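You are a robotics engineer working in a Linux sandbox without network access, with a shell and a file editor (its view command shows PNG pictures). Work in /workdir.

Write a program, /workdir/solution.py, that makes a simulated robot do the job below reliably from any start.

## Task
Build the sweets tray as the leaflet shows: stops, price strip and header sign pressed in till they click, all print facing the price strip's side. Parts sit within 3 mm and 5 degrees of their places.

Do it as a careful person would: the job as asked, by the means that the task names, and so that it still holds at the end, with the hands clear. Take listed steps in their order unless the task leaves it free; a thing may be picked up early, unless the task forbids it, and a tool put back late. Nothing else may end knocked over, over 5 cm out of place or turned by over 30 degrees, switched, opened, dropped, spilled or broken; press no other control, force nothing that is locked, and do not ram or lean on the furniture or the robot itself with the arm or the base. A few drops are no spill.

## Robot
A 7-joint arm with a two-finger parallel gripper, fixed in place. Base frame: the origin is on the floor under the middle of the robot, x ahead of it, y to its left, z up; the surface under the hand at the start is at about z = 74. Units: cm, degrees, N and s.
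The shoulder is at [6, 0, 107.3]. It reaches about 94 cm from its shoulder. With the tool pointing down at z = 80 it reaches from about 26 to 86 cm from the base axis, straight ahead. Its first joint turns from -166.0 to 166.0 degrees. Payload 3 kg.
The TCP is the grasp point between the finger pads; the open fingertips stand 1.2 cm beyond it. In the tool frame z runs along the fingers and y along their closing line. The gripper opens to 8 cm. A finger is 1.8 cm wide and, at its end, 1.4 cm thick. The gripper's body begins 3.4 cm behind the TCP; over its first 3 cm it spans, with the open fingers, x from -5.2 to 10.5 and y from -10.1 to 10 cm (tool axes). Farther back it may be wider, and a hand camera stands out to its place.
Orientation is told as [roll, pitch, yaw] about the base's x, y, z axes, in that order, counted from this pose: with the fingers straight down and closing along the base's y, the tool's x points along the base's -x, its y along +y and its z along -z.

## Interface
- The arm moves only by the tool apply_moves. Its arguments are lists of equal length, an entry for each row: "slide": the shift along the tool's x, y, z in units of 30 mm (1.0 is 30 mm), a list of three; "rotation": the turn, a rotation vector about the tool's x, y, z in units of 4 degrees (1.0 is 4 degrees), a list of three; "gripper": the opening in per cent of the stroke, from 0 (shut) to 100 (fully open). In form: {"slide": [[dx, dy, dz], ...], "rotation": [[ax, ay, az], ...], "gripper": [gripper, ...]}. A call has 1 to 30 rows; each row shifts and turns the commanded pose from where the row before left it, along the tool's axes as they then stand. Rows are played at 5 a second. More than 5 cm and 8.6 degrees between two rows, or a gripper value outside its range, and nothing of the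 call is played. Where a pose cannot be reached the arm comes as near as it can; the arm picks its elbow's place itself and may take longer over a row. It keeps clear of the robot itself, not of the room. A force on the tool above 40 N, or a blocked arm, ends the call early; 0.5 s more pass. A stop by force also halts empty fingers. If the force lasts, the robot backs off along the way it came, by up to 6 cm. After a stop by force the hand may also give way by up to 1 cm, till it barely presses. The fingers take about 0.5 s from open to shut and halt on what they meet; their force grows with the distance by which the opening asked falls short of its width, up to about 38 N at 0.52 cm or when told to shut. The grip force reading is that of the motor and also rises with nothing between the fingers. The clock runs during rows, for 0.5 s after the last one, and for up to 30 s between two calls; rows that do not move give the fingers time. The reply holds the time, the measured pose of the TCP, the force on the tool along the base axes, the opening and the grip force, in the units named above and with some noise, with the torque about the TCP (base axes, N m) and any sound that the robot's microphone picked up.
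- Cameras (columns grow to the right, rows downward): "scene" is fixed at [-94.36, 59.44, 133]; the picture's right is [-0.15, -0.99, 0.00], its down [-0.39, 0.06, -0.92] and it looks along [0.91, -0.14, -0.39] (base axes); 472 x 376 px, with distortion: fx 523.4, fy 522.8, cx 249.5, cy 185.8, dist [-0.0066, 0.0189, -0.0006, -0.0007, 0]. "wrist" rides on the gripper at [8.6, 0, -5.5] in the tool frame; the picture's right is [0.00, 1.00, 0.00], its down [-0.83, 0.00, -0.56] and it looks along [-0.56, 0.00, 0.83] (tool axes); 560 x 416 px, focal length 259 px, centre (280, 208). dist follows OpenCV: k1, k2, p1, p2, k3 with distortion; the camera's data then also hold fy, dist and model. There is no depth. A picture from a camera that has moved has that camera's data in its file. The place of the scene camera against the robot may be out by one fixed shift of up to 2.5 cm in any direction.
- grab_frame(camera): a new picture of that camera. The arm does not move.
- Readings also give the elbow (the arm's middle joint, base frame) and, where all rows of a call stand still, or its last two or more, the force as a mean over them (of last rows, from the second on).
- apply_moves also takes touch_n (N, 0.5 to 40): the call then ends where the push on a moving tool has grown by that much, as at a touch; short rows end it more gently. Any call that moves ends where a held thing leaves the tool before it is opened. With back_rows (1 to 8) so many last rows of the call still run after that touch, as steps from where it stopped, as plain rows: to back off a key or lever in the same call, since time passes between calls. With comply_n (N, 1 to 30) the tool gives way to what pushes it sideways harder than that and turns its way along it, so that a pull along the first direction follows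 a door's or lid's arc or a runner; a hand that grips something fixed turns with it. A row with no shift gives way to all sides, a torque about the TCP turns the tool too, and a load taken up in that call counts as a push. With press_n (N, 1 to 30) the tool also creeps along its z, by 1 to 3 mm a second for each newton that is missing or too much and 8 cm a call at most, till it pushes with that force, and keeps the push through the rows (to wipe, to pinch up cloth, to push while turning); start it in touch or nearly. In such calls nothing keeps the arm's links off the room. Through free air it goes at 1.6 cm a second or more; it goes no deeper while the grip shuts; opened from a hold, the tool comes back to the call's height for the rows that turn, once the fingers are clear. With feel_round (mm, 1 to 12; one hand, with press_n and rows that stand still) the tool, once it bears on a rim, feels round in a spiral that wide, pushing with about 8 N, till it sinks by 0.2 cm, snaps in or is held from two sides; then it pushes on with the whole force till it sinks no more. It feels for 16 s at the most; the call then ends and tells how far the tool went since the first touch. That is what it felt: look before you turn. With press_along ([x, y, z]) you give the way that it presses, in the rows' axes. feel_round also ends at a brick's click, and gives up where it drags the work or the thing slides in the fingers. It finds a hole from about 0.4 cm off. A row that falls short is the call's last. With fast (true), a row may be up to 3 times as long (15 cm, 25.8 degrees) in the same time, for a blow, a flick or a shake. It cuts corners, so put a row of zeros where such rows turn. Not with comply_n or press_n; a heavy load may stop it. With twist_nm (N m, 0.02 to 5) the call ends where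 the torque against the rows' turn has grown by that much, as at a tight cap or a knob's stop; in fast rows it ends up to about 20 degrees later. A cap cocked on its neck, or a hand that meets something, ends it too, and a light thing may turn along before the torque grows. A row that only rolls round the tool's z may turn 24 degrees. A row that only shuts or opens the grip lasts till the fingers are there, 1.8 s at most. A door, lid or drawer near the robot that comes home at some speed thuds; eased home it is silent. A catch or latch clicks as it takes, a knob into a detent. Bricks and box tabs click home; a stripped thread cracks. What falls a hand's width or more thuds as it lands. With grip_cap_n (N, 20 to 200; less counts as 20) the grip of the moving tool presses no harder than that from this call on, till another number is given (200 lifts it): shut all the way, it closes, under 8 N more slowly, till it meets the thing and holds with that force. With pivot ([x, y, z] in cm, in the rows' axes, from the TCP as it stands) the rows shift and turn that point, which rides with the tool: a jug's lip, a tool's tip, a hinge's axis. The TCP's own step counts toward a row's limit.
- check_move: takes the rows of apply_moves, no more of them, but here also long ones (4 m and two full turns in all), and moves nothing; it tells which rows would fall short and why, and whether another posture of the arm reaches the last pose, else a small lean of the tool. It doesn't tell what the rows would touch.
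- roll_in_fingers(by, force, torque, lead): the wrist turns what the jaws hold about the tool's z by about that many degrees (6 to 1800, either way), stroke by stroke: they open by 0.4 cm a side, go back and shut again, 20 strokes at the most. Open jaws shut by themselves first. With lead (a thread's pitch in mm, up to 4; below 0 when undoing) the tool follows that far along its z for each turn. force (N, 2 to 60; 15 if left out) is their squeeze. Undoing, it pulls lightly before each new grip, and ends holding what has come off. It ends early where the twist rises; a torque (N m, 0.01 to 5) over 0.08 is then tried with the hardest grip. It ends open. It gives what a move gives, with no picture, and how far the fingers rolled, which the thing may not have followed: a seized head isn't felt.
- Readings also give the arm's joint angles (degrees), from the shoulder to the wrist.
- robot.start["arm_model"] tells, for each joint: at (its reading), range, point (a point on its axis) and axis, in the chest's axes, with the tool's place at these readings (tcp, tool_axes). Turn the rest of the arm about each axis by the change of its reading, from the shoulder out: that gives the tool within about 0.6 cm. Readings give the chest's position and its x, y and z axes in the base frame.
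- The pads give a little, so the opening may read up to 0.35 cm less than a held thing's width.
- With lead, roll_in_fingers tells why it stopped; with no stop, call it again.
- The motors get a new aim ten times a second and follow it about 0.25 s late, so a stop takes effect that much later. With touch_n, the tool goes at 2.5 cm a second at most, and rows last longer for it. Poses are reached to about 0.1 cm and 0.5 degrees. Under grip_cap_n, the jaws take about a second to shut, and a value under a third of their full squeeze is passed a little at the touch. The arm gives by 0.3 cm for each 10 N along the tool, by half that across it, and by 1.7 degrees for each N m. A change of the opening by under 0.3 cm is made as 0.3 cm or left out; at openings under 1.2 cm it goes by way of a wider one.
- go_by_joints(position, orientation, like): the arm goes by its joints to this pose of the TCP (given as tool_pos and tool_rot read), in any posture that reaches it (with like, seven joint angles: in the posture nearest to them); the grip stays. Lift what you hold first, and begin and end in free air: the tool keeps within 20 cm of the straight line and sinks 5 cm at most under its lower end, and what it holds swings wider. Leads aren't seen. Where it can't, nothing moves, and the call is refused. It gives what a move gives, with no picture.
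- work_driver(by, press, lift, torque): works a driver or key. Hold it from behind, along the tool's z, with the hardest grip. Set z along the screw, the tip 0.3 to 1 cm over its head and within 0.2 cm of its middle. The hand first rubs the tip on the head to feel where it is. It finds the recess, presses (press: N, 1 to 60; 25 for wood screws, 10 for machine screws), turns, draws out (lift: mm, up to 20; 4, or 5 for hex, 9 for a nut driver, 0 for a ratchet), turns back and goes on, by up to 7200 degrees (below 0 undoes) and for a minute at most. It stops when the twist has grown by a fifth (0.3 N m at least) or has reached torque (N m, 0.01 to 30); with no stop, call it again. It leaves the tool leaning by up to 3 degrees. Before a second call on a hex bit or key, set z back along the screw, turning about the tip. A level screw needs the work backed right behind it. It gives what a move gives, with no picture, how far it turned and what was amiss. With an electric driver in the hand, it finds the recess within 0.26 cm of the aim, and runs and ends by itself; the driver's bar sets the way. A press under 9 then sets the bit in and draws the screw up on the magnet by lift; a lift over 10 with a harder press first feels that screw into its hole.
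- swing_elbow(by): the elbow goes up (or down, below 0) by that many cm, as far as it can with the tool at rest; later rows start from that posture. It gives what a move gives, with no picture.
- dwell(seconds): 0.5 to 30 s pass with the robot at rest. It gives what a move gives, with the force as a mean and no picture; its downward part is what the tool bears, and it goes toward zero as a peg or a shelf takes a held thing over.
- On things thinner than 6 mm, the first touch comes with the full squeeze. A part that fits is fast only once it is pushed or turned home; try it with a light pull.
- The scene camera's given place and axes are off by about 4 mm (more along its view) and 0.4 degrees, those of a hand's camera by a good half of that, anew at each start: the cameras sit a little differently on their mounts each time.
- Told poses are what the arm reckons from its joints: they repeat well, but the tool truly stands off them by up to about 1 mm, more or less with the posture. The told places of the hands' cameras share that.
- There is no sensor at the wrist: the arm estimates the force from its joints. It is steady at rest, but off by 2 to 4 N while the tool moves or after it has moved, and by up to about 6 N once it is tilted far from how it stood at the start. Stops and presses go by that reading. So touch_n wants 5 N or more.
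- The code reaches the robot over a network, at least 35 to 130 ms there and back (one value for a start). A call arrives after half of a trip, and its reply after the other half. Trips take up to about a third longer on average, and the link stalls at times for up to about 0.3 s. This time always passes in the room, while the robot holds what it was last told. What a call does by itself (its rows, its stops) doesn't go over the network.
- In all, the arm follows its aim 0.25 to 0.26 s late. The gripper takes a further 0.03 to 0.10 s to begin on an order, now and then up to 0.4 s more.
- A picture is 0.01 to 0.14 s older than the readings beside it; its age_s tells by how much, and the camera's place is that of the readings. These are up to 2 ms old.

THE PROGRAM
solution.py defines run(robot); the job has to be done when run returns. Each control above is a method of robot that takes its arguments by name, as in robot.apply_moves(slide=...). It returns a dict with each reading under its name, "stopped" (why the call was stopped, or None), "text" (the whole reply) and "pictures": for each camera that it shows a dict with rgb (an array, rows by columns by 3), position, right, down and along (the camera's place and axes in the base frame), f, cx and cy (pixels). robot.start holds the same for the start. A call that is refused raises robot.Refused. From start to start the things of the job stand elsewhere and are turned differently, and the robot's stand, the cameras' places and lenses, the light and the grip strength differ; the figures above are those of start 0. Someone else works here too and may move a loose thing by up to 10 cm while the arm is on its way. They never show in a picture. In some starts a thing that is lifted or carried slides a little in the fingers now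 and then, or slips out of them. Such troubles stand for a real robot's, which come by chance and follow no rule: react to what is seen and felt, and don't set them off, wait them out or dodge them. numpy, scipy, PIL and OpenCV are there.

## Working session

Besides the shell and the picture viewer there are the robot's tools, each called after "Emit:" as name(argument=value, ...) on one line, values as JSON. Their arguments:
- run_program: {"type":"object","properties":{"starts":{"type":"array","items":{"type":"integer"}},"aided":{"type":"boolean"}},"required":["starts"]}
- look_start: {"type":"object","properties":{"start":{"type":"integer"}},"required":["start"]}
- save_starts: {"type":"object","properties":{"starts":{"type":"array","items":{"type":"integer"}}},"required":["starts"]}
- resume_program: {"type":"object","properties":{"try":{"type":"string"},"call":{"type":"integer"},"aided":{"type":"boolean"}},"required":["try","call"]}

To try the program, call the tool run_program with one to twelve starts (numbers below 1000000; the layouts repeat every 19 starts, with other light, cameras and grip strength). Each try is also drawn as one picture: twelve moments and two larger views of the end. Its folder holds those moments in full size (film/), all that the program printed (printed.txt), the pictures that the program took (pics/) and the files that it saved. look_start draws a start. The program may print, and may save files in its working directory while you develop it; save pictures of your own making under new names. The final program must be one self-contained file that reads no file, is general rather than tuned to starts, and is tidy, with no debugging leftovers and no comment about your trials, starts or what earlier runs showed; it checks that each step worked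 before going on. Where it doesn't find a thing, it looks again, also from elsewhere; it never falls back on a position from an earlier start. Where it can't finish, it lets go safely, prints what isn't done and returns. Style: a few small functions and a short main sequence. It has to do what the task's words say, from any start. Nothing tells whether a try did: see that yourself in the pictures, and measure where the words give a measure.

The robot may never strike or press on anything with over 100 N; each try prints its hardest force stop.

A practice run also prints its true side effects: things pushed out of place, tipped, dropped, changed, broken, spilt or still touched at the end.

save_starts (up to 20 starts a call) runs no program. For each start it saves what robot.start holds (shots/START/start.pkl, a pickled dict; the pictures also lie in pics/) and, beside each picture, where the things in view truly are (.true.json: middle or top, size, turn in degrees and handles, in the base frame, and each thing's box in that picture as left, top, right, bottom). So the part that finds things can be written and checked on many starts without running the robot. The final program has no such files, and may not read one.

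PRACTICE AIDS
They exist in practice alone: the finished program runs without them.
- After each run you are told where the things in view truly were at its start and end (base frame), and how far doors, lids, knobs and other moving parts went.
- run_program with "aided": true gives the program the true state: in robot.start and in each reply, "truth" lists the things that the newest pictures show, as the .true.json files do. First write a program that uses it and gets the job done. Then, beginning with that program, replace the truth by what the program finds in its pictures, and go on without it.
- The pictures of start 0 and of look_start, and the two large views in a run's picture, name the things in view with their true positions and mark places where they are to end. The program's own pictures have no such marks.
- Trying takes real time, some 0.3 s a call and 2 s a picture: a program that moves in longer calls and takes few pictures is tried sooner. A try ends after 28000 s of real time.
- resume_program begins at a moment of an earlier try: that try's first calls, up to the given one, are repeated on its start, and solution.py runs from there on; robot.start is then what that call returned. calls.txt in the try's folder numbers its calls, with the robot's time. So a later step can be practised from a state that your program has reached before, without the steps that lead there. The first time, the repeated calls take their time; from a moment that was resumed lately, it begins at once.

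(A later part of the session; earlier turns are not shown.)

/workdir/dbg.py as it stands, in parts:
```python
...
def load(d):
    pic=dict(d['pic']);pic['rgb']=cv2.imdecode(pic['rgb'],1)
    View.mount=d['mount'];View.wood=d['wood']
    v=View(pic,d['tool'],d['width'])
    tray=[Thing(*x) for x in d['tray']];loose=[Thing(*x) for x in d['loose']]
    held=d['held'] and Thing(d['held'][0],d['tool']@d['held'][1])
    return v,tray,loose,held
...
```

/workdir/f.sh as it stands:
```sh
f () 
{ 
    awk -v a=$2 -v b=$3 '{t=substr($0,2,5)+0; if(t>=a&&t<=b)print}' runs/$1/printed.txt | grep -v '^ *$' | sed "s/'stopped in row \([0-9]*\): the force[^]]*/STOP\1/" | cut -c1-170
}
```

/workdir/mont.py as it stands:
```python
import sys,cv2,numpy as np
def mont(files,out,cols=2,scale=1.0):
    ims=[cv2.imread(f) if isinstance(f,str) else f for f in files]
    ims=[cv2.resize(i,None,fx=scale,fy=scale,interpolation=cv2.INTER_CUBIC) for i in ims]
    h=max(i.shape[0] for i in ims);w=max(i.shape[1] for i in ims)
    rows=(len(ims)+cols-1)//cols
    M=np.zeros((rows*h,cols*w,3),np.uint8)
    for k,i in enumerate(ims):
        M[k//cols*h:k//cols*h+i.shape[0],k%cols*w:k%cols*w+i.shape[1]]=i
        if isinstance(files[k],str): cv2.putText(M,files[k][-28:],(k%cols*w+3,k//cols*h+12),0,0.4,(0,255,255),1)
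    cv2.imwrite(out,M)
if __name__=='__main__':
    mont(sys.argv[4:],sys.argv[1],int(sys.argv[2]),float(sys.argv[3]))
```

View /workdir/start0/pics/000_scene.png

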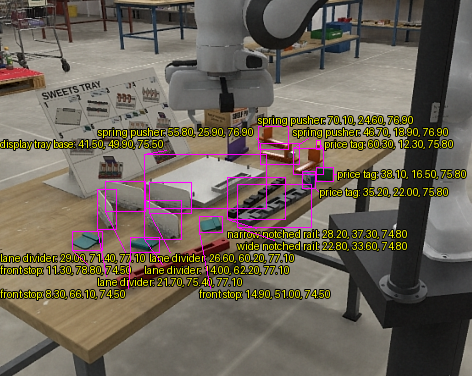

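```bash
cd /workdir && ls runs runs/011_start8 | head -60; . ./f.sh; f 011_start8 0 2000 | grep -v travel | grep -v "see " | cut -c1-150 | head -220
```

```text
runs:
002_start1
003_start18
004_start18
005_start18
006_start18
007_start0
007_start11
007_start13
007_start15
007_start3
007_start7
007_start8
008_start0
009_start2
009_start8
010_start8
011_start12
011_start16
011_start2
011_start7
011_start8
011_start9

runs/011_start8:
calls.txt
film
film.png
pics
printed.txt
shots.pkl
solution.py
track.txt
[   38 p12] find base [ 47.6  40.3  75.7 -45.1   0.    0.    1. ]
[   38 p12] find leaflet [ 62.6  62.5  88.3 -60.8   0.   -0.    1. ]
[   38 p12] find header [ 76.8  32.4  79.2 -73.5  -0.    0.    1. ]
[   38 p12] find strip [ 13.   48.3  74.9 -44.9  -0.    0.    1. ]
[   38 p12] find narrow rail [ 35.8  29.3  74.8 -46.7  -0.    0.    1. ]
[   38 p12] find wide rail [ 30.9  26.1  74.8 -47.2  -0.   -0.    1. ]
[   38 p12] find pusher [ 74.4  -4.6  76.9 105.9  -0.   -0.    1. ]
[   38 p12] find pusher [68.8 24.3 76.9 80.8  0.  -0.   1. ]
[   38 p12] find pusher [85.   4.8 76.9 38.9  0.   0.   1. ]
[   38 p12] find carton [106.2  27.2  78.9 -52.7  -0.    0.    1. ]
[   38 p12] find stop [15.3 37.7 74.5 10.2 -0.   1.  -0.1]
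[   38 p12] find stop [ 11.1  58.   74.5 -83.2  -0.    1.   -0.1]
[   38 p12] find stop [31.9 73.3 74.5 58.9 -0.   1.  -0.1]
[   38 p12] find yellow tag [  59.1   10.6   75.8 -174.5    0.     0.     1. ]
[   38 p12] find green tag [ 65.5  13.4  75.8 162.7  -0.   -0.    1. ]
[   38 p12] find blue tag [73.5  7.4 75.8 51.9  0.  -0.   1. ]
[   38 p12] find divider [ 27.2  50.3  77.1 103.6   0.   -0.    1. ]
[   38 p12] find divider [   6.9   47.4   77.1 -124.1   -0.    -0.     1. ]
[   38 p12] find divider [15.6 62.8 77.1 46.1  0.  -0.   1. ]
[   38 p12] find divider [15.7 79.1 77.1 52.9  0.  -0.   1. ]
[   74 p16] mount [ 0.11 -0.05  0.17] [ 0.37  0.11 -0.04]
[   74 p16] MOVE wide rail [ 30.6  26.1  74.8 -46.9  -0.   -0.    1. ] cost 7.3 grip [-2.2  0.   2. ] 4.1 ('wide rail', 0, -6.15, 0)
[   88 p18]   gripped 4.07 4.1 31.2 [-1.4, -1.4, -2.0] [ 0.1  -0.01  0.06  0.14 -0.06  0.13]
[   94 p19]   in hand [ 0.01 -0.07 -0.    0.07 -0.03 -0.15] [0.6  0.88] SLID w 4.07
[   96 p20]   in hand [-0.01  0.02 -0.01 -0.07 -0.04  0.11] [0.86 0.89]  w 4.07
[  100 p20]   inserted [0, 0] left 0.05 False [-2.0, -1.7, 1.2] []
[  103 p21]   seated [ 0.03 -0.    0.06 -0.25 -0.01 -0.07] [0.93 0.85] [0.93 0.89] clicked False
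[  103 p21] MOVE narrow rail [ 35.4  29.3  74.8 -46.6  -0.    0.    1. ] cost 9.3 grip [-9.2  0.   2. ] 2.0 ('narrow rail', 0, 5.9, 0)
[  119 p23]   gripped 1.94 2.0 31.7 [0.1, 0.2, -1.0] [ 0.01  0.01  0.06  0.3  -0.01  0.26]
[  125 p24]   in hand [-0.14  0.06  0.08 -0.19 -0.59 -0.19] [0.56 0.92] SLID w 1.91
[  127 p25]   in hand [ 0.08 -0.01  0.01  0.03  0.05 -0.01] [0.72 0.92]  w 1.91
[  130 p25]   inserted [0, 0] left 0.95 True [0.7, -3.8, 0.1] [STOP11]
[  131 p26]   in hand [ 0.07  0.01 -0.   -0.02 -0.08  0.05] [0.82 0.95]  w 1.91
[  134 p26]   inserted [0, 0] left 0.78 True [3.2, -1.8, -3.3] [STOP11]
[  136 p27]   in hand [ 0.09  0.01 -0.02 -0.04 -0.05  0.04] [0.81 0.9 ]  w 1.91
[  139 p27]   inserted [0.1, 0.1] left 0.89 True [-0.1, -0.6, -0.9] [STOP12]
[  141 p28]   in hand [ 0.07 -0.01 -0.01  0.02 -0.07 -0.03] [0.85 0.92]  w 1.91
[  144 p28]   inserted [-0.1, -0.1] left 1.21 True [0.6, -0.8, 0.1] [STOP9]
[  145 p28] TROUBLE the narrow rail does not go into its seat []
[  151 p29]   in hand [ 0.06  0.01 -0.   -0.04 -0.34  0.13] [0.85 0.95]  w 1.91
[  154 p29]   set down False [-1.6, -1.5, -0.1] -0.02
[  158 p30] MOVE narrow rail [ 35.4  29.2  74.8 -46.7  -0.    0.    1. ] cost 9.3 grip [-9.2  0.   2. ] 2.0 ('narrow rail', 0, 5.9, 0)
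[  167 p32]   gripped 1.94 2.0 30.7 [0.3, -0.6, -0.3] [ 0.03  0.07  0.02 -0.1   0.11  0.02]
[  173 p33]   in hand [-0.1   0.05  0.08 -0.17 -0.74  0.24] [0.73 0.94] SLID w 1.91
[  175 p34]   in hand [ 0.04  0.02 -0.01 -0.04  0.15 -0.14] [0.85 0.89]  w 1.91
[  179 p34]   inserted [0, 0] left 0.04 False [0.7, -2.9, -0.1] []
[  182 p35]   seated [ 0.12  0.02 -0.11 -0.03 -0.31  0.16] [0.93 0.82] [0.94 0.87] clicked False
[  182 p35] MOVE pusher [84.6  5.  76.9 38.9  0.   0.   1. ] cost 3.6 grip [0.   3.   5.15] 0.54 ('pusher', -7.0, 0.4, 0)
[  195 p37]   gripped 0.58 0.54 31.2 [0.2, -0.8, 0.5] [-0.    0.04 -0.02 -0.02 -0.09  0.11]
[  205 p38]   in hand [ 0.05  0.04 -0.02 -0.05 -0.47  0.09] [0.68 0.84]  w 0.58
[  207 p39]   in hand [ 0.08  0.03 -0.03 -0.06 -0.5   0.12] [0.77 0.85]  w 0.58
[  211 p39]   inserted [0, 0] left 0.01 False [-1.7, -0.9, 1.3] []
[  214 p40]   seated [-0.04 -0.01  0.08 -0.3  -0.58 -0.11] [0.84 0.8 ] [0.85 0.85] clicked False
[  214 p40] MOVE pusher [ 74.   -4.4  76.9 106.4  -0.   -0.    1. ] cost 3.6 grip [0.   3.   5.15] 0.54 ('pusher', 0.0, 0.4, 0)
[  227 p42]   gripped 0.58 0.54 31.7 [0.8, -0.2, -1.0] [-0.02 -0.01  0.03  0.08 -0.1   0.13]
[  236 p43]   in hand [ 0.01  0.04 -0.   -0.14 -0.33  0.06] [0.7  0.84]  w 0.58
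[  240 p44]   in hand [-0.    0.04  0.   -0.13 -0.53  0.09] [0.67 0.84]  w 0.58
[  244 p44]   inserted [0, 0] left 0.02 False [0.0, 0.9, -0.2] []
[  247 p45]   seated [ 0.02  0.04  0.07 -0.2  -0.31 -0.07] [0.86 0.69] [0.87 0.83] clicked False
[  247 p45] MOVE pusher [68.4 24.3 76.9 80.7  0.  -0.   1. ] cost 3.6 grip [0.   3.   5.15] 0.54 ('pusher', 7.0, 0.4, 0)
[  260 p47]   gripped 0.58 0.54 30.8 [-2.9, -1.0, 0.3] [-0.03 -0.02  0.03 -0.03  0.31  0.14]
[  266 p48]   in hand [-0.03  0.03  0.02 -0.17  0.05  0.02] [0.75 0.86]  w 0.58
[  270 p49]   in hand [-0.05  0.05  0.02 -0.18 -0.26  0.1 ] [0.58 0.83] SLID w 0.58
[  273 p49]   inserted [0, 0] left -0.01 False [-0.5, 0.5, -1.2] []
[  277 p50]   seated [-0.07  0.05  0.05 -0.27 -0.19 -0.12] [0.86 0.66] [0.87 0.83] clicked False
[  277 p50] MOVE divider [15.3 62.5 77.1 46.7 -0.  -0.   1. ] cost 3.6 grip [0.  0.  4.2] 0.3 ('divider', -10.5, 0.4, 0)
[  292 p52]   gripped 0.25 0.3 31.1 [-0.5, 0.2, 1.2] [ 0.01 -0.03  0.05 -0.11  0.   -0.12]
[  300 p53]   in hand [ 0.02 -0.01 -0.17  0.15 -1.62  0.07] [0.49 0.73] SLID w 0.25
[  304 p54]   in hand [ 0.03 -0.02 -0.06  0.08 -0.33 -0.08] [0.76 0.82]  w 0.25
[  307 p54]   inserted [0, 0] left 0.29 False [-1.3, -2.9, 2.7] []
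[  309 p55]   in hand [ 0.38 -0.01 -0.33  0.09 -7.01  0.03] [0.79 0.74]  w 0.25
[  313 p55]   inserted [0, 0] left 0.29 True [-1.0, 0.9, -0.3] [STOP12]
[  315 p56]   in hand [ 0.04 -0.02 -0.05  0.08 -0.69 -0.06] [0.77 0.81]  w 0.25
[  318 p56]   inserted [0.1, 0.1] left 0.26 True [-0.7, -1.0, 0.8] [STOP13]
[  320 p57]   in hand [ 0.09 -0.01 -0.1   0.11 -1.6   0.01] [0.82 0.8 ]  w 0.25
[  324 p57]   inserted [-0.1, -0.1] left 0.25 True [-0.9, -1.1, 0.4] [STOP14]
[  326 p57] TROUBLE the divider does not go into its seat []
[  334 p58]   in hand [ 0.02 -0.05  0.07 -0.08  0.71 -0.17] [0.59 0.84] SLID w 0.25
[  337 p58]   set down False [-0.1, -0.1, 1.5] 0.11
[  340 p59] MOVE divider [15.4 78.5 77.1 54.4 -0.  -0.   1. ] cost 3.6 grip [0.  0.  4.2] 0.3 ('divider', -10.5, 0.4, 0)
[  352 p61]   gripped 0.25 0.3 30.5 [-0.4, 0.2, 0.8] [ 0.   -0.02 -0.03 -0.42  0.1  -0.15]
[  359 p62]   in hand [ 0.1  -0.03 -0.14  0.18 -1.37 -0.02] [0.55 0.55]  w 0.25
[  362 p63]   in hand [ 0.09 -0.03 -0.23  0.24 -1.64 -0.09] [0.68 0.84]  w 0.25
[  366 p63]   inserted [0, 0] left -0.0 False [0.1, 1.2, 1.8] []
[  369 p64]   seated [ 0.06 -0.18  0.29  1.03  0.09 -0.31] [0.76 0.53] [0.78 0.77] clicked False
[  369 p64] MOVE divider [15.3 62.5 77.1 46.6  0.   0.   1. ] cost 3.6 grip [0.  0.  5.3] 0.3 ('divider', -3.5, 0.4, 0)
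[  382 p66]   gripped 0.25 0.3 30.7 [0.8, -0.8, 0.2] [ 0.02 -0.02  0.02  0.07 -0.1  -0.04]
[  390 p67]   in hand [ 0.03 -0.03 -0.12  0.25 -1.54 -0.06] [0.5  0.73] SLID w 0.25
[  394 p68]   in hand [ 0.78 -0.   -0.4  -0.25 -9.97  0.02] [0.78 0.8 ]  w 0.25
[  398 p68]   inserted [0, 0] left 0.19 True [0.9, -1.1, 1.5] [STOP14]
[  401 p69]   seated [-0.05 -0.33  0.34  2.5   0.22 -0.08] [0.81 0.77] [0.78 0.75] clicked False
[  401 p69] MOVE divider [ 26.9  50.1  77.1 104.    0.   -0.    1. ] cost 3.6 grip [0.  0.  5.3] 0.3 ('divider', 3.5, 0.4, 0)
[  414 p71]   gripped 0.25 0.3 31.1 [0.7, -0.3, -1.0] [-0.11 -0.01  0.04  0.16 -0.41 -0.21]
[  424 p72]   in hand [-0.09 -0.03 -0.05  0.26 -0.48 -0.05] [0.47 0.76] SLID w 0.25
[  427 p73]   in hand [ 0.52  0.01 -0.36 -0.16 -6.88  0.01] [0.78 0.75]  w 0.25
[  431 p73]   inserted [0, 0] left 0.03 False [-0.1, -1.2, 0.5] []
[  434 p74]   seated [-0.02 -0.31  0.39  0.79  0.26  0.01] [0.82 0.81] [0.8  0.83] clicked False
[  434 p74] MOVE divider [   6.6   47.2   77.1 -124.3   -0.    -0.     1. ] cost 4.3 grip [0.  0.  5.3] 0.3 ('divider', 10.5, 0.4, 0)
[  446 p76]   gripped 0.25 0.3 30.7 [0.8, 0.3, 0.3] [-0.01  0.03  0.06 -0.03  0.1  -0.37]
[  454 p77]   in hand [-0.04  0.03 -0.07  0.19  0.78  0.3 ] [0.65 0.7 ]  w 0.25
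[  458 p78]   in hand [  0.83   0.    -0.25   0.14 -11.08   0.21] [0.62 0.75]  w 0.25
[  462 p78]   inserted [0, 0] left -0.02 False [-0.1, -0.2, -0.1] []
[  465 p79]   seated [ 0.07  0.15 -0.01 -2.69  0.37 -0.06] [0.77 0.49] [0.85 0.74] clicked False
[  465 p79] MOVE stop [31.5 72.9 74.5 59.3 -0.   1.  -0.1] cost 13.6 grip [0.   1.33 3.2 ] 5.0 None
[  481 p81]   gripped 4.9 5.0 31.3 [-1.5, -1.5, -0.8] [ 0.21 -0.05 -0.02 -0.09  0.41 -0.14]
[  490 p82]   in hand [ 0.13  0.01  0.03  0.06  2.71 -0.08] [0.55 0.86] SLID w 4.9
[  493 p82]   set down False [1.2, 1.9, 1.9] 0.01
[  496 p83] MOVE stop [28.9 64.1 76.3 89.9 -0.  -0.   1. ] cost 3.7 grip [0.  0.  3.6] 0.33 ('stop', -7.0, -7.15, 0.5)
[  510 p85]   gripped 0.36 0.33 31.4 [0.9, -0.8, -1.5] [ 0.06 -0.03 -0.01  0.19  0.1  -0.34]
[  518 p86]   in hand [ 0.15  0.04 -0.1  -0.16 -1.66  0.21] [0.72 0.88]  w 0.36
[  522 p87]   in hand [ 0.08  0.02 -0.1  -0.16 -0.07  0.36] [0.73 0.83]  w 0.36
[  525 p87]   inserted [0, 0] left 0.1 False [-1.2, 0.3, 2.6] []
[  528 p87]   press 22 -0.12 [-0.1, -0.2, 0.3] ['heard: snap', STOP10]
[  532 p87]   press 34 -0.01 [-0.6, -0.8, -0.2] [STOP16]
[  535 p88]   seated [-0.07 -0.52  0.14 -6.9  -4.08 -0.18] [0.94 0.8 ] [0.44 0.62] clicked False
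[  535 p88] MOVE stop [ 10.8  57.8  74.5 -83.1   0.    1.   -0.1] cost 18.1 grip [0.   0.87 1.  ] 5.0 None
[  548 p90]   gripped 4.93 5.0 30.3 [-0.4, 0.6, -1.4] [-0.03 -0.03 -0.01 -0.01  0.02 -0.17]
[  555 p91]   in hand [ 0.07 -0.01  0.01 -0.01  0.81  0.  ] [0.83 0.94]  w 4.93
[  558 p91]   set down False [0.0, -2.3, -1.2] 0.02
[  561 p92] MOVE stop [18.6 65.  74.5 45.  -0.   1.  -0.1] cost 13.6 grip [0.   1.33 3.2 ] 5.0 None
[  576 p94]   gripped 4.9 5.0 31.0 [-0.5, -1.4, -1.7] [ 0.23 -0.07 -0.03 -0.13  0.22 -0.04]
[  586 p95]   in hand [ 0.26 -0.01 -0.06  0.2   2.44 -0.12] [0.46 0.85] SLID w 4.9
[  590 p95]   set down False [1.7, -0.3, -1.2] 0.07
[  593 p96] MOVE stop [18.4 64.9 76.3 90.6  0.  -0.   1. ] cost 3.8 grip [0.  0.  3.6] 0.33 ('stop', 0.0, -7.15, 0.5)
[  606 p98]   gripped 0.36 0.33 30.9 [0.0, 0.1, 0.0] [-0.01 -0.1  -0.03  0.19  0.3  -0.15]
[  612 p99]   in hand [ 0.06 -0.02 -0.02 -0.01  0.93 -0.09] [0.73 0.86]  w 0.36
[  616 p100]   in hand [ 0.05 -0.02 -0.31 -0.46 10.57 -0.  ] [0.63 0.7 ]  w 0.36
[  619 p100]   inserted [0, 0] left 0.83 True [0.6, -1.5, 0.4] [STOP11]
[  621 p101]   in hand [ 0.06 -0.04 -0.28  0.09 10.   -0.34] [0.52 0.71]  w 0.36
[  624 p101]   inserted [0, 0] left 0.77 True [-2.0, -0.4, 0.3] [STOP11]
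[  626 p102]   in hand [ 0.06 -0.03 -0.21  0.23  6.97 -0.35] [0.6  0.69]  w 0.36
[  629 p102]   inserted [0.1, 0.1] left 0.97 True [-1.7, 0.2, 0.2] [STOP12]
[  630 p103]   in hand [ 0.01 -0.05 -0.24  0.04  9.05 -0.28] [0.63 0.67]  w 0.36
[  634 p103]   inserted [-0.1, -0.1] left 0.13 True [-1.1, -0.1, 0.7] [STOP14]
[  637 p103]   press 22 -0.14 [-0.8, -1.4, 1.3] ['heard: snap', STOP13]
[  641 p103]   press 34 -0.01 [0.6, -0.9, 0.3] [STOP17]
[  645 p104]   seated [-0.37  0.    0.43  0.15  0.25  0.01] [0.95 0.78] [0.82 0.81] clicked False
[  645 p104] MOVE stop [15.  37.5 74.5  9.4  0.   1.  -0.1] cost 20.5 grip [0.   1.26 2.2 ] 5.0 None
[  656 p106]   gripped 4.9 5.0 31.2 [0.2, -0.8, 0.9] [ 0.05  0.01 -0.04  0.1  -0.08 -0.05]
[  662 p107]   in hand [ 0.09  0.    0.06  0.27 -1.9  -0.16] [0.73 0.89]  w 4.9
[  666 p107]   set down False [0.4, 0.1, -1.0] 0.11
[  669 p108] MOVE stop [25.1 58.5 74.5 90.5 -0.   1.  -0.1] cost 13.6 grip [0.   1.33 3.2 ] 5.0 None
[  683 p110]   gripped 4.9 5.0 31.0 [0.2, -1.1, -1.4] [ 0.12 -0.03  0.05  0.52  0.12  0.34]
[  690 p111]   in hand [ 0.14 -0.02 -0.03  0.05  2.54 -0.02] [0.74 0.8 ]  w 4.9
[  694 p111]   set down False [2.2, 3.1, -0.2] 0.02
[  697 p112] MOVE stop [25.1 58.5 76.3 45.  -0.  -0.   1. ] cost 3.7 grip [0.  0.  3.6] 0.33 ('stop', 7.0, -7.15, 0.5)
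[  710 p114]   gripped 0.36 0.33 30.9 [0.8, -1.5, -0.8] [ 0.09  0.01  0.07 -0.29 -0.    0.46]
[  718 p115]   in hand [ 0.04 -0.03 -0.05 -0.06  1.23 -0.12] [0.77 0.9 ]  w 0.36
[  721 p116]   in hand [ 0.47  0.   -0.85 -0.03  6.93 -0.34] [0.72 0.66]  w 0.36
[  724 p116]   inserted [0, 0] left 0.81 True [-0.6, -1.0, 0.2] [STOP11]
[  726 p117]   in hand [ 0.47 -0.02 -0.57  0.27 -1.92 -0.22] [0.74 0.82]  w 0.36
[  730 p117]   inserted [0, 0] left 0.11 True [0.5, -1.4, 0.4] [STOP14]
[  733 p117]   press 22 -0.12 [0.0, -2.5, 0.2] ['heard: snap', STOP12]
[  737 p117]   press 34 -0.02 [-1.3, -2.0, 2.0] [STOP17]
[  741 p118]   seated [ 0.23 -0.5   0.57 -6.43  4.96 -0.18] [0.99 0.78] [0.56 0.57] clicked False
[  741 p118] MOVE strip [ 12.8  48.1  74.9 -45.    0.   -0.    1. ] cost 11.4 grip [-12.1    0.     2.35] 2.2 ('strip', 0, -9.6, 0)
[  753 p120]   gripped 2.2 2.2 31.3 [1.5, 0.2, -0.1] [ 0.02  0.06  0.02  0.1  -0.01  0.  ]
[  762 p121]   in hand [-0.06  0.03  0.01 -0.09 -0.12  0.29] [0.75 0.98] SLID w 2.2
[  766 p122]   in hand [ 0.04  0.   -0.   -0.02  0.18 -0.12] [0.95 0.99]  w 2.2
[  769 p122]   inserted [0, 0] left 0.02 False [1.1, -0.6, -0.7] []
[  772 p123]   seated [-0.01 -0.03  0.01 -1.53 -0.02  0.07] [0.95 0.9 ] [0.95 0.92] clicked False
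[  790 p124]   strip top 0.13 [STOP20]
[  793 p124]   press 22 0.03 [1.2, -1.2, 0.0] [STOP11]
[  796 p124]   press 34 -0.11 [0.1, -1.1, 1.2] ['heard: snap', STOP13]
[  809 p125]   strip top 0.07 []
[  812 p125]   press 22 -0.01 [0.9, -0.2, -1.9] [STOP12]
[  816 p125]   press 34 -0.02 [-1.0, -1.4, 0.5] [STOP16]
[  828 p126]   strip top -0.01 [STOP20]
[  831 p126]   press 22 0.01 [0.1, 0.2, -0.7] [STOP11]
[  835 p126]   press 34 -0.03 [-5.2, -5.5, 13.2] [STOP15]
[  837 p126] MOVE blue tag [73.1  7.6 75.8 53.9  0.   0.   1. ] cost 4.2 grip [0.  0.  3.2] 4.6 ('blue tag', 7.0, -9.6, 0.6)
[  857 p128]   gripped 4.54 4.6 31.3 [0.2, -1.5, -1.5] [ 0.   -0.06  0.05  0.2  -0.42 -0.36]
[  870 p129]   in hand [ 0.07  0.01  0.06 -0.11 -0.05  0.01] [0.54 0.97] SLID w 4.54
[  874 p130]   in hand [-0.03  0.01  0.01 -0.07  0.26  0.01] [0.75 0.77]  w 4.54
[  877 p130]   inserted [0, 0] left 0.85 True [0.3, -2.0, -1.6] [STOP11]
[  878 p131]   in hand [-0.05  0.01  0.04 -0.11  0.11  0.01] [0.73 0.74]  w 4.54
[  882 p131]   inserted [0, 0] left 0.95 True [-0.9, -1.9, 0.7] [STOP11]
[  883 p132]   in hand [-0.03 -0.   -0.02 -0.01  0.34  0.02] [0.7  0.74]  w 4.54
[  886 p132]   inserted [0.1, 0.1] left 0.99 True [-1.4, -1.8, 0.0] [STOP10]
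[  888 p133]   in hand [-0.02  0.01  0.01 -0.1   0.36  0.01] [0.75 0.76]  w 4.54
[  892 p133]   inserted [-0.1, -0.1] left 0.13 True [0.4, -0.4, 1.1] [STOP15]
[  895 p134]   seated [-0.07 -0.19  0.06 -0.69 -0.   -0.28] [0.85 0.19] [0.82 0.99] clicked False
[  895 p134] MOVE yellow tag [  58.8   10.5   75.8 -170.    -0.    -0.     1. ] cost 4.4 grip [0.  0.  3.2] 4.6 ('yellow tag', -7.0, -9.6, 0.6)
[  909 p136]   gripped 4.54 4.6 30.9 [-0.7, -0.1, -0.5] [ 0.01 -0.01  0.05 -0.3   0.11  0.44]
[  916 p137]   in hand [ 0.06  0.   -0.01  0.11 -0.49 -0.11] [0.89 0.96]  w 4.54
[  920 p138]   in hand [ 0.01  0.01  0.01  0.06 -0.13 -0.07] [0.85 0.86]  w 4.54
[  923 p138]   inserted [0, 0] left 0.97 True [-1.5, -1.7, 1.1] [STOP10]
[  924 p139]   in hand [ 0.03  0.01  0.03  0.06 -0.11 -0.06] [0.75 0.84]  w 4.54
[  928 p139]   inserted [0, 0] left 0.2 True [-0.5, -0.2, 0.7] [STOP14]
[  931 p140]   seated [-0.09 -0.07  0.23 -1.74  0.3   0.44] [0.94 0.44] [0.91 0.98] clicked False
[  931 p140] MOVE green tag [ 65.2  13.6  75.8 163.3  -0.   -0.    1. ] cost 4.6 grip [0.  0.  3.2] 4.6 ('green tag', 0.0, -9.6, 0.6)
[  945 p142]   gripped 4.54 4.6 31.0 [-1.0, -1.0, -1.0] [ 0.02 -0.03  0.09  0.19 -0.28  0.13]
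[  953 p143]   in hand [ 0.09  0.02 -0.01 -0.06  0.08 -0.04] [0.78 0.94]  w 4.54
[  956 p144]   in hand [ 0.02  0.01  0.02 -0.05  0.44  0.  ] [0.68 0.73]  w 4.54
[  960 p144]   inserted [0, 0] left 0.15 True [-1.5, -1.5, 0.8] [STOP15]
[  964 p145]   seated [ 0.02 -0.15  0.01 -1.07  0.31 -0.25] [0.94 0.68] [0.93 0.99] clicked False
[  964 p145] MOVE header [ 76.3  32.3  79.2 -73.6  -0.    0.    1. ] cost 3.6 grip [0.  0.  9.4] 0.42 ('header', 0, 9.1, 0)
[  974 p147]   gripped 0.36 0.42 30.6 [-1.0, -0.3, -1.0] [ 0.13 -0.11 -0.05  0.05  0.11  0.18]
[  983 p148]   in hand [ 0.24 -0.01 -0.52 -0.26 -0.9  -0.41] [0.79 0.76]  w 0.36
[  987 p149]   in hand [ 0.15 -0.02 -0.16 -0.03  0.79 -0.14] [0.71 0.76]  w 0.36
[  990 p149]   inserted [0, 0] left 0.93 True [0.3, 0.3, -2.2] [STOP10]
[  992 p150]   in hand [ 0.18 -0.01 -0.16 -0.13  0.53 -0.13] [0.66 0.77]  w 0.36
[  996 p150]   inserted [0, 0] left 0.39 True [-1.1, -0.1, -0.5] [STOP13]
[  999 p150]   press 22 -0.2 [-6.2, -4.8, 16.2] ['heard: snap']
[ 1002 p150]   press 34 0.0 [-4.4, -4.4, 1.9] ['stops so far: 1, the hardest at 40 N', STOP14]
[ 1006 p151]   seated [ 0.14 -0.01  0.37  0.23 -0.58 -0.1 ] [0.88 0.53] [0.87 0.95] clicked False
[ 1025 p155] real time 1460 cpu 68
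```

```bash
cd /workdir && cat tplan.py lay.py tfind.py; ls shots; cat shots/7/pics/*wrist*.true.json | head -30; sed -n 1,12p runs/011_start8/calls.txt | cut -c1-200
```

```text
from dv import *
from lay import things
np.set_printoptions(precision=2,suppress=True,linewidth=170)
class R: start=pickle.load(open('shots/1/start.pkl','rb'))
t0=time.time();PL=Planner(Joints(R.start));print(time.time()-t0,{k:len(v[0]) for k,v in PL.grips.items()})
D=pickle.load(open('det.pkl','rb'))
STEPS=[[("wide rail",(0,WIDE_Y,0)),("narrow rail",(0,NARROW_Y,0))],[("pusher",(x,LANE_Y,0)) for x in LANES],[("divider",(x,LANE_Y,0)) for x in WALLS],[("stop",(x,STOP_Y,.5)) for x in LANES],[("strip",(0,STRIP_Y,0))],[("tag",(x,STRIP_Y,.6)) for x in LANES],[("header",(0,HEADER_Y,0))]]
LIFT={'narrow rail':.6,'strip':.8}
for s in map(int,sys.argv[1:]):
    T=[Thing(*x) for x in D[s]] if s in D else [Thing(TN[t['name']],tpose(t)) for t in things(s)]
    base=[t for t in T if t.kind=='base'][0];done=[];out=[];t0=time.time()
    for grp in STEPS:
        grp=list(grp)
        while grp:
            best=None
            for t in T:
                c=[g for g in grp if g[0]==t.kind]
                if t in done or not c: continue
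                seats=[base.pose@shift(0,0,DECK+LIFT.get(t.kind,0))@shift(c[0][1])@turn(Z,a) for a in((0,180) if t.kind in SYMMETRIC else (0,))]
                r=PL.first_move(t,seats,[],[u for u in T if u is not t])
                if best is None or r[0]<best[0][0]: best=r,t,c[0],seats
            if best is None: break
            r,t,g,seats=best;O=cloud_of([u for u in T if u is not t])
            if r[0]>9: out.append(f'{t.kind} r{np.hypot(t.pose[0,3]-6,t.pose[1,3]):.0f}: {r[0]:.0f} now {PL.costs(t.kind,t.pose,O).min():.0f} seat {min(PL.costs(t.kind,p,O).min() for p in seats):.0f}')
            t.pose=shift(0,0,-LIFT.get(t.kind,0))@seats[0];done.append(t);grp.remove(g)
    print(s,round(time.time()-t0),'; '.join(o for o in out))
import json,glob,numpy as np,cv2
from mont import mont
col={'display tray base':(200,200,200),'narrow notched rail':(0,0,0),'wide notched rail':(90,90,90),'lane divider':(255,0,255),'spring pusher':(0,140,255),'price tag':(0,200,0),'front stop':(160,160,0)}
def things(s):
    out=[]
    for f in glob.glob(f'shots/{s}/pics/*.true.json'):
        for t in json.load(open(f))['things']:
            if not any(t['name']==u['name'] and np.allclose(t.get('centre',0),u.get('centre',1),atol=.3) for u in out): out.append(t)
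    return out
if __name__=='__main__':
    ims=[];names=set()
    for s in range(19):
        im=np.full((400,400,3),255,np.uint8);k=2.4
        px=lambda x,y:(int((105-y)*k),int((125-x)*k))
        cv2.circle(im,px(6,0),int(80*k),(220,220,255));cv2.circle(im,px(6,0),int(30*k),(220,220,255))
        for t in things(s):
            names.add(t['name'])
            if 'centre' not in t: continue
            a=np.radians(t.get('yaw',0));w,d=t['size'][:2];R=np.array([[np.cos(a),-np.sin(a)],[np.sin(a),np.cos(a)]])
            P=np.array([[-w,-d],[w,-d],[w,d],[-w,d]])/2@R.T+t['centre'][:2]
            cv2.polylines(im,[np.array([px(*p) for p in P])],True,col.get(t['name'],(0,0,255)),1)
        cv2.putText(im,str(s),(5,20),0,.7,(0,0,0),2);ims.append(im)
    print(names)
    mont(ims,'v/a.png',5,1)
from dv import *
import sol
for s in map(int,sys.argv[1:]):
    st,V,T=survey(f'runs/007_start{s}');View.mount=np.eye(4);t0=time.time()
    class R: start=st
    b=Bench(R);View.wood=table_tint(V[:12]);b.table=table_top(V[:12]);b.find(V[:12],False)
    print(time.time()-t0)
    parts = [body([thing]) for thing in b.things() if thing.name not in PATCHES]
    align(parts, V, b.things(), REACHES + REACHES[3:], calibrate=True);print(View.mount[:3,3],time.time()-t0)
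    for v in V[12:]:
        t0=time.time();b.track([v],b.base);print(time.time()-t0)
    for places in STEPS:
        places=list(places)
        while places:
            t0=time.time()
            try: cost,thing,i,goal,place=choose(b,places)
            except Trouble as e: print(e);break
            print(thing.name,round(cost,1),place,b.planner.grips[thing.kind][0][i][:3,3],round(time.time()-t0,1))
            if place: b.loose.remove(thing);b.seats[thing]=goal;thing.pose=b.base.pose@goal;places.remove(place)
            else: thing.pose=goal;print(told(thing))
0
1
10
11
12
13
14
15
16
17
18
2
3
4
5
6
7
8
9
{"time_s": 0.0, "things": [{"name": "display tray base", "centre": [54.3, 47.3, 75.5], "size": [27.0, 22.0, 3.1], "yaw": -45.0, "tilt": 0, "foot_top_z": [74.0, 77.1], "box": [199, 197, 393, 336]}, {"name": "narrow notched rail", "centre": [43.4, 37.1, 74.8], "size": [25.6, 2.0, 1.6], "yaw": -41.0, "tilt": 0, "foot_top_z": [74.0, 75.6], "box": [184, 170, 291, 280]}, {"name": "wide notched rail", "centre": [51.7, 20.0, 74.8], "size": [25.6, 4.1, 1.6], "yaw": -48.0, "tilt": 0, "foot_top_z": [74.0, 75.6], "box": [91, 220, 194, 307]}, {"name": "lane divider", "centre": [38.8, 58.7, 77.1], "size": [2.0, 12.8, 6.2], "yaw": -28.0, "tilt": 0, "foot_top_z": [74.0, 80.2], "box": [338, 189, 421, 247]}, {"name": "lane divider", "centre": [25.6, 57.5, 77.1], "size": [2.0, 12.8, 6.2], "yaw": -131.0, "tilt": 0, "foot_top_z": [74.0, 80.2], "box": [346, 68, 463, 171]}, {"name": "lane divider", "centre": [32.7, 76.8, 77.1], "size": [2.0, 12.8, 6.2], "yaw": -49.0, "tilt": 0, "foot_top_z": [74.0, 80.2], "box": [498, 134, 560, 221]}, {"name": "lane divider", "centre": [26.4, 85.3, 77.1], "size": [2.0, 12.8, 6.2], "yaw": 131.0, "tilt": 0, "foot_top_z": [74.0, 80.2]}, {"name": "spring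 pusher", "centre": [62.5, 24.6, 76.9], "size": [4.0, 12.8, 5.8], "yaw": -44.0, "tilt": 0, "foot_top_z": [74.0, 79.8], "box": [176, 299, 208, 341]}, {"name": "price tag", "centre": [75.1, 3.2, 75.8], "size": [4.6, 1.2, 3.6], "yaw": 89.0, "tilt": 0, "foot_top_z": [74.0, 77.6]}, {"name": "spring pusher", "centre": [68.1, 20.9, 76.9], "size": [4.0, 12.8, 5.8], "yaw": -47.0, "tilt": 0, "foot_top_z": [74.0, 79.8], "box": [164, 318, 194, 356]}, {"name": "price tag", "centre": [84.3, 8.7, 75.8], "size": [4.6, 1.2, 3.6], "yaw": 87.0, "tilt": 0, "foot_top_z": [74.0, 77.6], "box": [117, 356, 144, 375]}, {"name": "spring pusher", "centre": [70.9, 14.0, 76.9], "size": [4.0, 12.8, 5.8], "yaw": -50.0, "tilt": 0, "foot_top_z": [74.0, 79.8], "box": [134, 343, 165, 362]}, {"name": "price tag", "centre": [81.6, 18.6, 75.8], "size": [4.6, 1.2, 3.6], "yaw": 150.0, "tilt": 0, "foot_top_z": [74.0, 77.6], "box": [161, 349, 177, 372]}, {"name": "front stop", "centre": [27.3, 40.6, 74.5], "size": [5.0, 1.2, 4.6], "yaw": 110.0, "tilt": 97, "foot_top_z": [73.6, 75.4], "box": [219, 104, 270, 151]}, {"name": "front stop", "centre": [21.7, 50.8, 76.3], "size": [5.0, 1.2, 4.6], "yaw": 137.0, "tilt": 0, "foot_top_z": [74.0, 78.6], "box": [314, 56, 362, 105]}, {"name": "front stop", "centre": [45.8, 77.1, 74.5], "size": [5.0, 1.2, 4.6], "yaw": 176.0, "tilt": 97, "foot_top_z": [73.6, 75.4], "box": [457, 228, 497, 256]}]}1 5.5 s apply_moves
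2 6.7 s swing_elbow
3 6.8 s grab_frame
4 8.8 s apply_moves
5 8.9 s grab_frame
6 10.9 s apply_moves
7 11.0 s grab_frame
8 13.0 s apply_moves
9 14.1 s swing_elbow
10 14.2 s grab_frame
11 16.2 s apply_moves
12 17.3 s swing_elbow
```

```bash
cd /workdir && export OMP_NUM_THREADS=1 OPENBLAS_NUM_THREADS=1; python lay.py; python - <<'E'
from dv import *
st=pickle.load(open('shots/1/start.pkl','rb'))
print({k:v for k,v in st.items() if k not in('pictures','text','truth')})
D=pickle.load(open('det.pkl','rb'));print(D.keys())
E
python tplan.py $(seq 0 18)
```

```text
{'narrow notched rail', 'spring pusher', 'price strip', 'lane divider', 'price tag', 'wide notched rail', 'display tray base', 'front stop'}
{'stopped': None, 't': 0.0, 'tool_pos': [52.76, 1.21, 99.18], 'tool_rot': [0.0, 0.0, 0.0], 'contact_force': [0.0, 0.0, 0.0], 'moment': [0.0, 0.0, 0.0], 'width': 7.99, 'grip_force': 0.2, 'joint angles': [1.0, -7.5, 0.4, 139.9, 0.1, 47.5, 1.4], 'elbow': [10.09, 0.11, 139.71], 'chest position': [0.01, -0.02, 107.29], 'chest axes': [[1.0, 0.0004, 0.0], [-0.0004, 1.0, 0.0], [0.0, 0.0, 1.0]], 'arm_model': {'at': [1.03, -7.46, 0.42, 139.95, 0.08, 47.49, 1.39], 'range': [[-164.0, 164.0], [-99.0, 99.0], [-164.0, 164.0], [6.0, 174.0], [-164.0, 164.0], [-33.0, 179.0], [-209.0, 119.0]], 'point': [[6.0, 0.0, 0.0], [6.0, 0.0, 0.0], [1.9, -0.07, 31.33], [10.08, 0.13, 32.4], [43.95, 0.97, 12.55], [43.95, 0.97, 12.55], [52.76, 1.19, 1.85]], 'axis': [[0.0, 0.0, 1.0], [-0.018, 0.9998, 0.0], [-0.1298, -0.0023, 0.9915], [-0.0252, 0.9997, -0.0009], [0.7372, 0.018, -0.6755], [-0.0244, 0.9997, 0.0], [0.0004, 0.0, -1.0]], 'slides': [False, False, False, False, False, False, False], 'tcp': [52.76, 1.19, -8.15], 'tool_axes': [[-1.0, -0.0001, -0.0004], [-0.0001, 1.0, 0.0], [0.0004, 0.0, -1.0]]}}
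dict_keys([13, 0, 3, 15])
2.0096006393432617 {'wide rail': 298, 'narrow rail': 140, 'strip': 222, 'pusher': 166, 'divider': 184, 'stop': 320, 'tag': 512, 'header': 94}
0 9 stop r67: 1003 now 1 seat 0; stop r78: 1003 now 1 seat 0; stop r49: 1003 now 1 seat 0; strip r60: 11 now 0 seat 5
1 8 stop r58: 1003 now 1 seat 0; stop r86: 1003 now 2 seat 0; stop r75: 1003 now 1 seat 0; tag r75: 1003 now 0 seat 1
2 9 stop r53: 1003 now 1 seat 0; stop r44: 1003 now 2 seat 0; stop r41: 1003 now 1 seat 0
3 9 pusher r84: 1000 now 1000 seat 0; stop r81: 1003 now 1 seat 0; stop r71: 1003 now 1 seat 0; stop r77: 1003 now 2 seat 0; strip r55: 11 now 0 seat 5
4 8 stop r55: 1003 now 1 seat 0; stop r66: 1003 now 1 seat 0; stop r60: 1003 now 1 seat 0; tag r82: 1004 now 1 seat 1
5 8 stop r71: 1003 now 1 seat 0; stop r58: 1003 now 1 seat 0; stop r59: 1003 now 1 seat 0
6 8 stop r62: 1000 now 1000 seat 0; stop r69: 1003 now 1 seat 0; stop r60: 1003 now 1 seat 0; strip r51: 10 now 1 seat 4
7 7 stop r44: 1003 now 1 seat 0; stop r85: 1003 now 2 seat 0
8 8 narrow rail r41: 9 now 2 seat 2; stop r58: 1003 now 1 seat 0; stop r78: 1003 now 1 seat 0; stop r41: 1003 now 1 seat 0
9 8 stop r69: 1003 now 1 seat 0; stop r65: 1003 now 1 seat 0; stop r34: 1003 now 1 seat 0
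10 8 narrow rail r41: 9 now 3 seat 2; stop r67: 1003 now 1 seat 0; stop r73: 1003 now 1 seat 0; stop r68: 1003 now 1 seat 0; tag r39: 1004 now 1 seat 1
11 8 stop r78: 1003 now 2 seat 0; stop r82: 1003 now 2 seat 0; stop r54: 1003 now 2 seat 0; tag r89: 1004 now 3 seat 1
12 8 stop r76: 1003 now 1 seat 0; stop r78: 1003 now 1 seat 0; stop r61: 1003 now 1 seat 0; tag r76: 1003 now 0 seat 1
13 9 pusher r88: 1000 now 1000 seat 0; stop r63: 1003 now 1 seat 0; stop r67: 1003 now 1 seat 0; stop r79: 1003 now 1 seat 0; strip r45: 12 now 1 seat 5
14 9 stop r86: 1000 now 1000 seat 0; stop r72: 1003 now 1 seat 0; stop r47: 1003 now 1 seat 0
15 11 divider r87: 1000 now 1000 seat 0; stop r63: 1003 now 1 seat 0; stop r66: 1003 now 1 seat 0; stop r59: 1003 now 1 seat 0; strip r44: 12 now 1 seat 5
16 8 stop r62: 1003 now 1 seat 0; stop r45: 1003 now 3 seat 0; stop r79: 1003 now 1 seat 0
17 8 stop r50: 1003 now 1 seat 0; stop r63: 1003 now 1 seat 0; stop r82: 1003 now 1 seat 0
18 9 narrow rail r37: 10 now 2 seat 2; stop r71: 1004 now 1 seat 1; stop r69: 1004 now 1 seat 1; stop r42: 1004 now 1 seat 1; tag r39: 1004 now 1 seat 2; tag r34: 1004 now 1 seat 2
```

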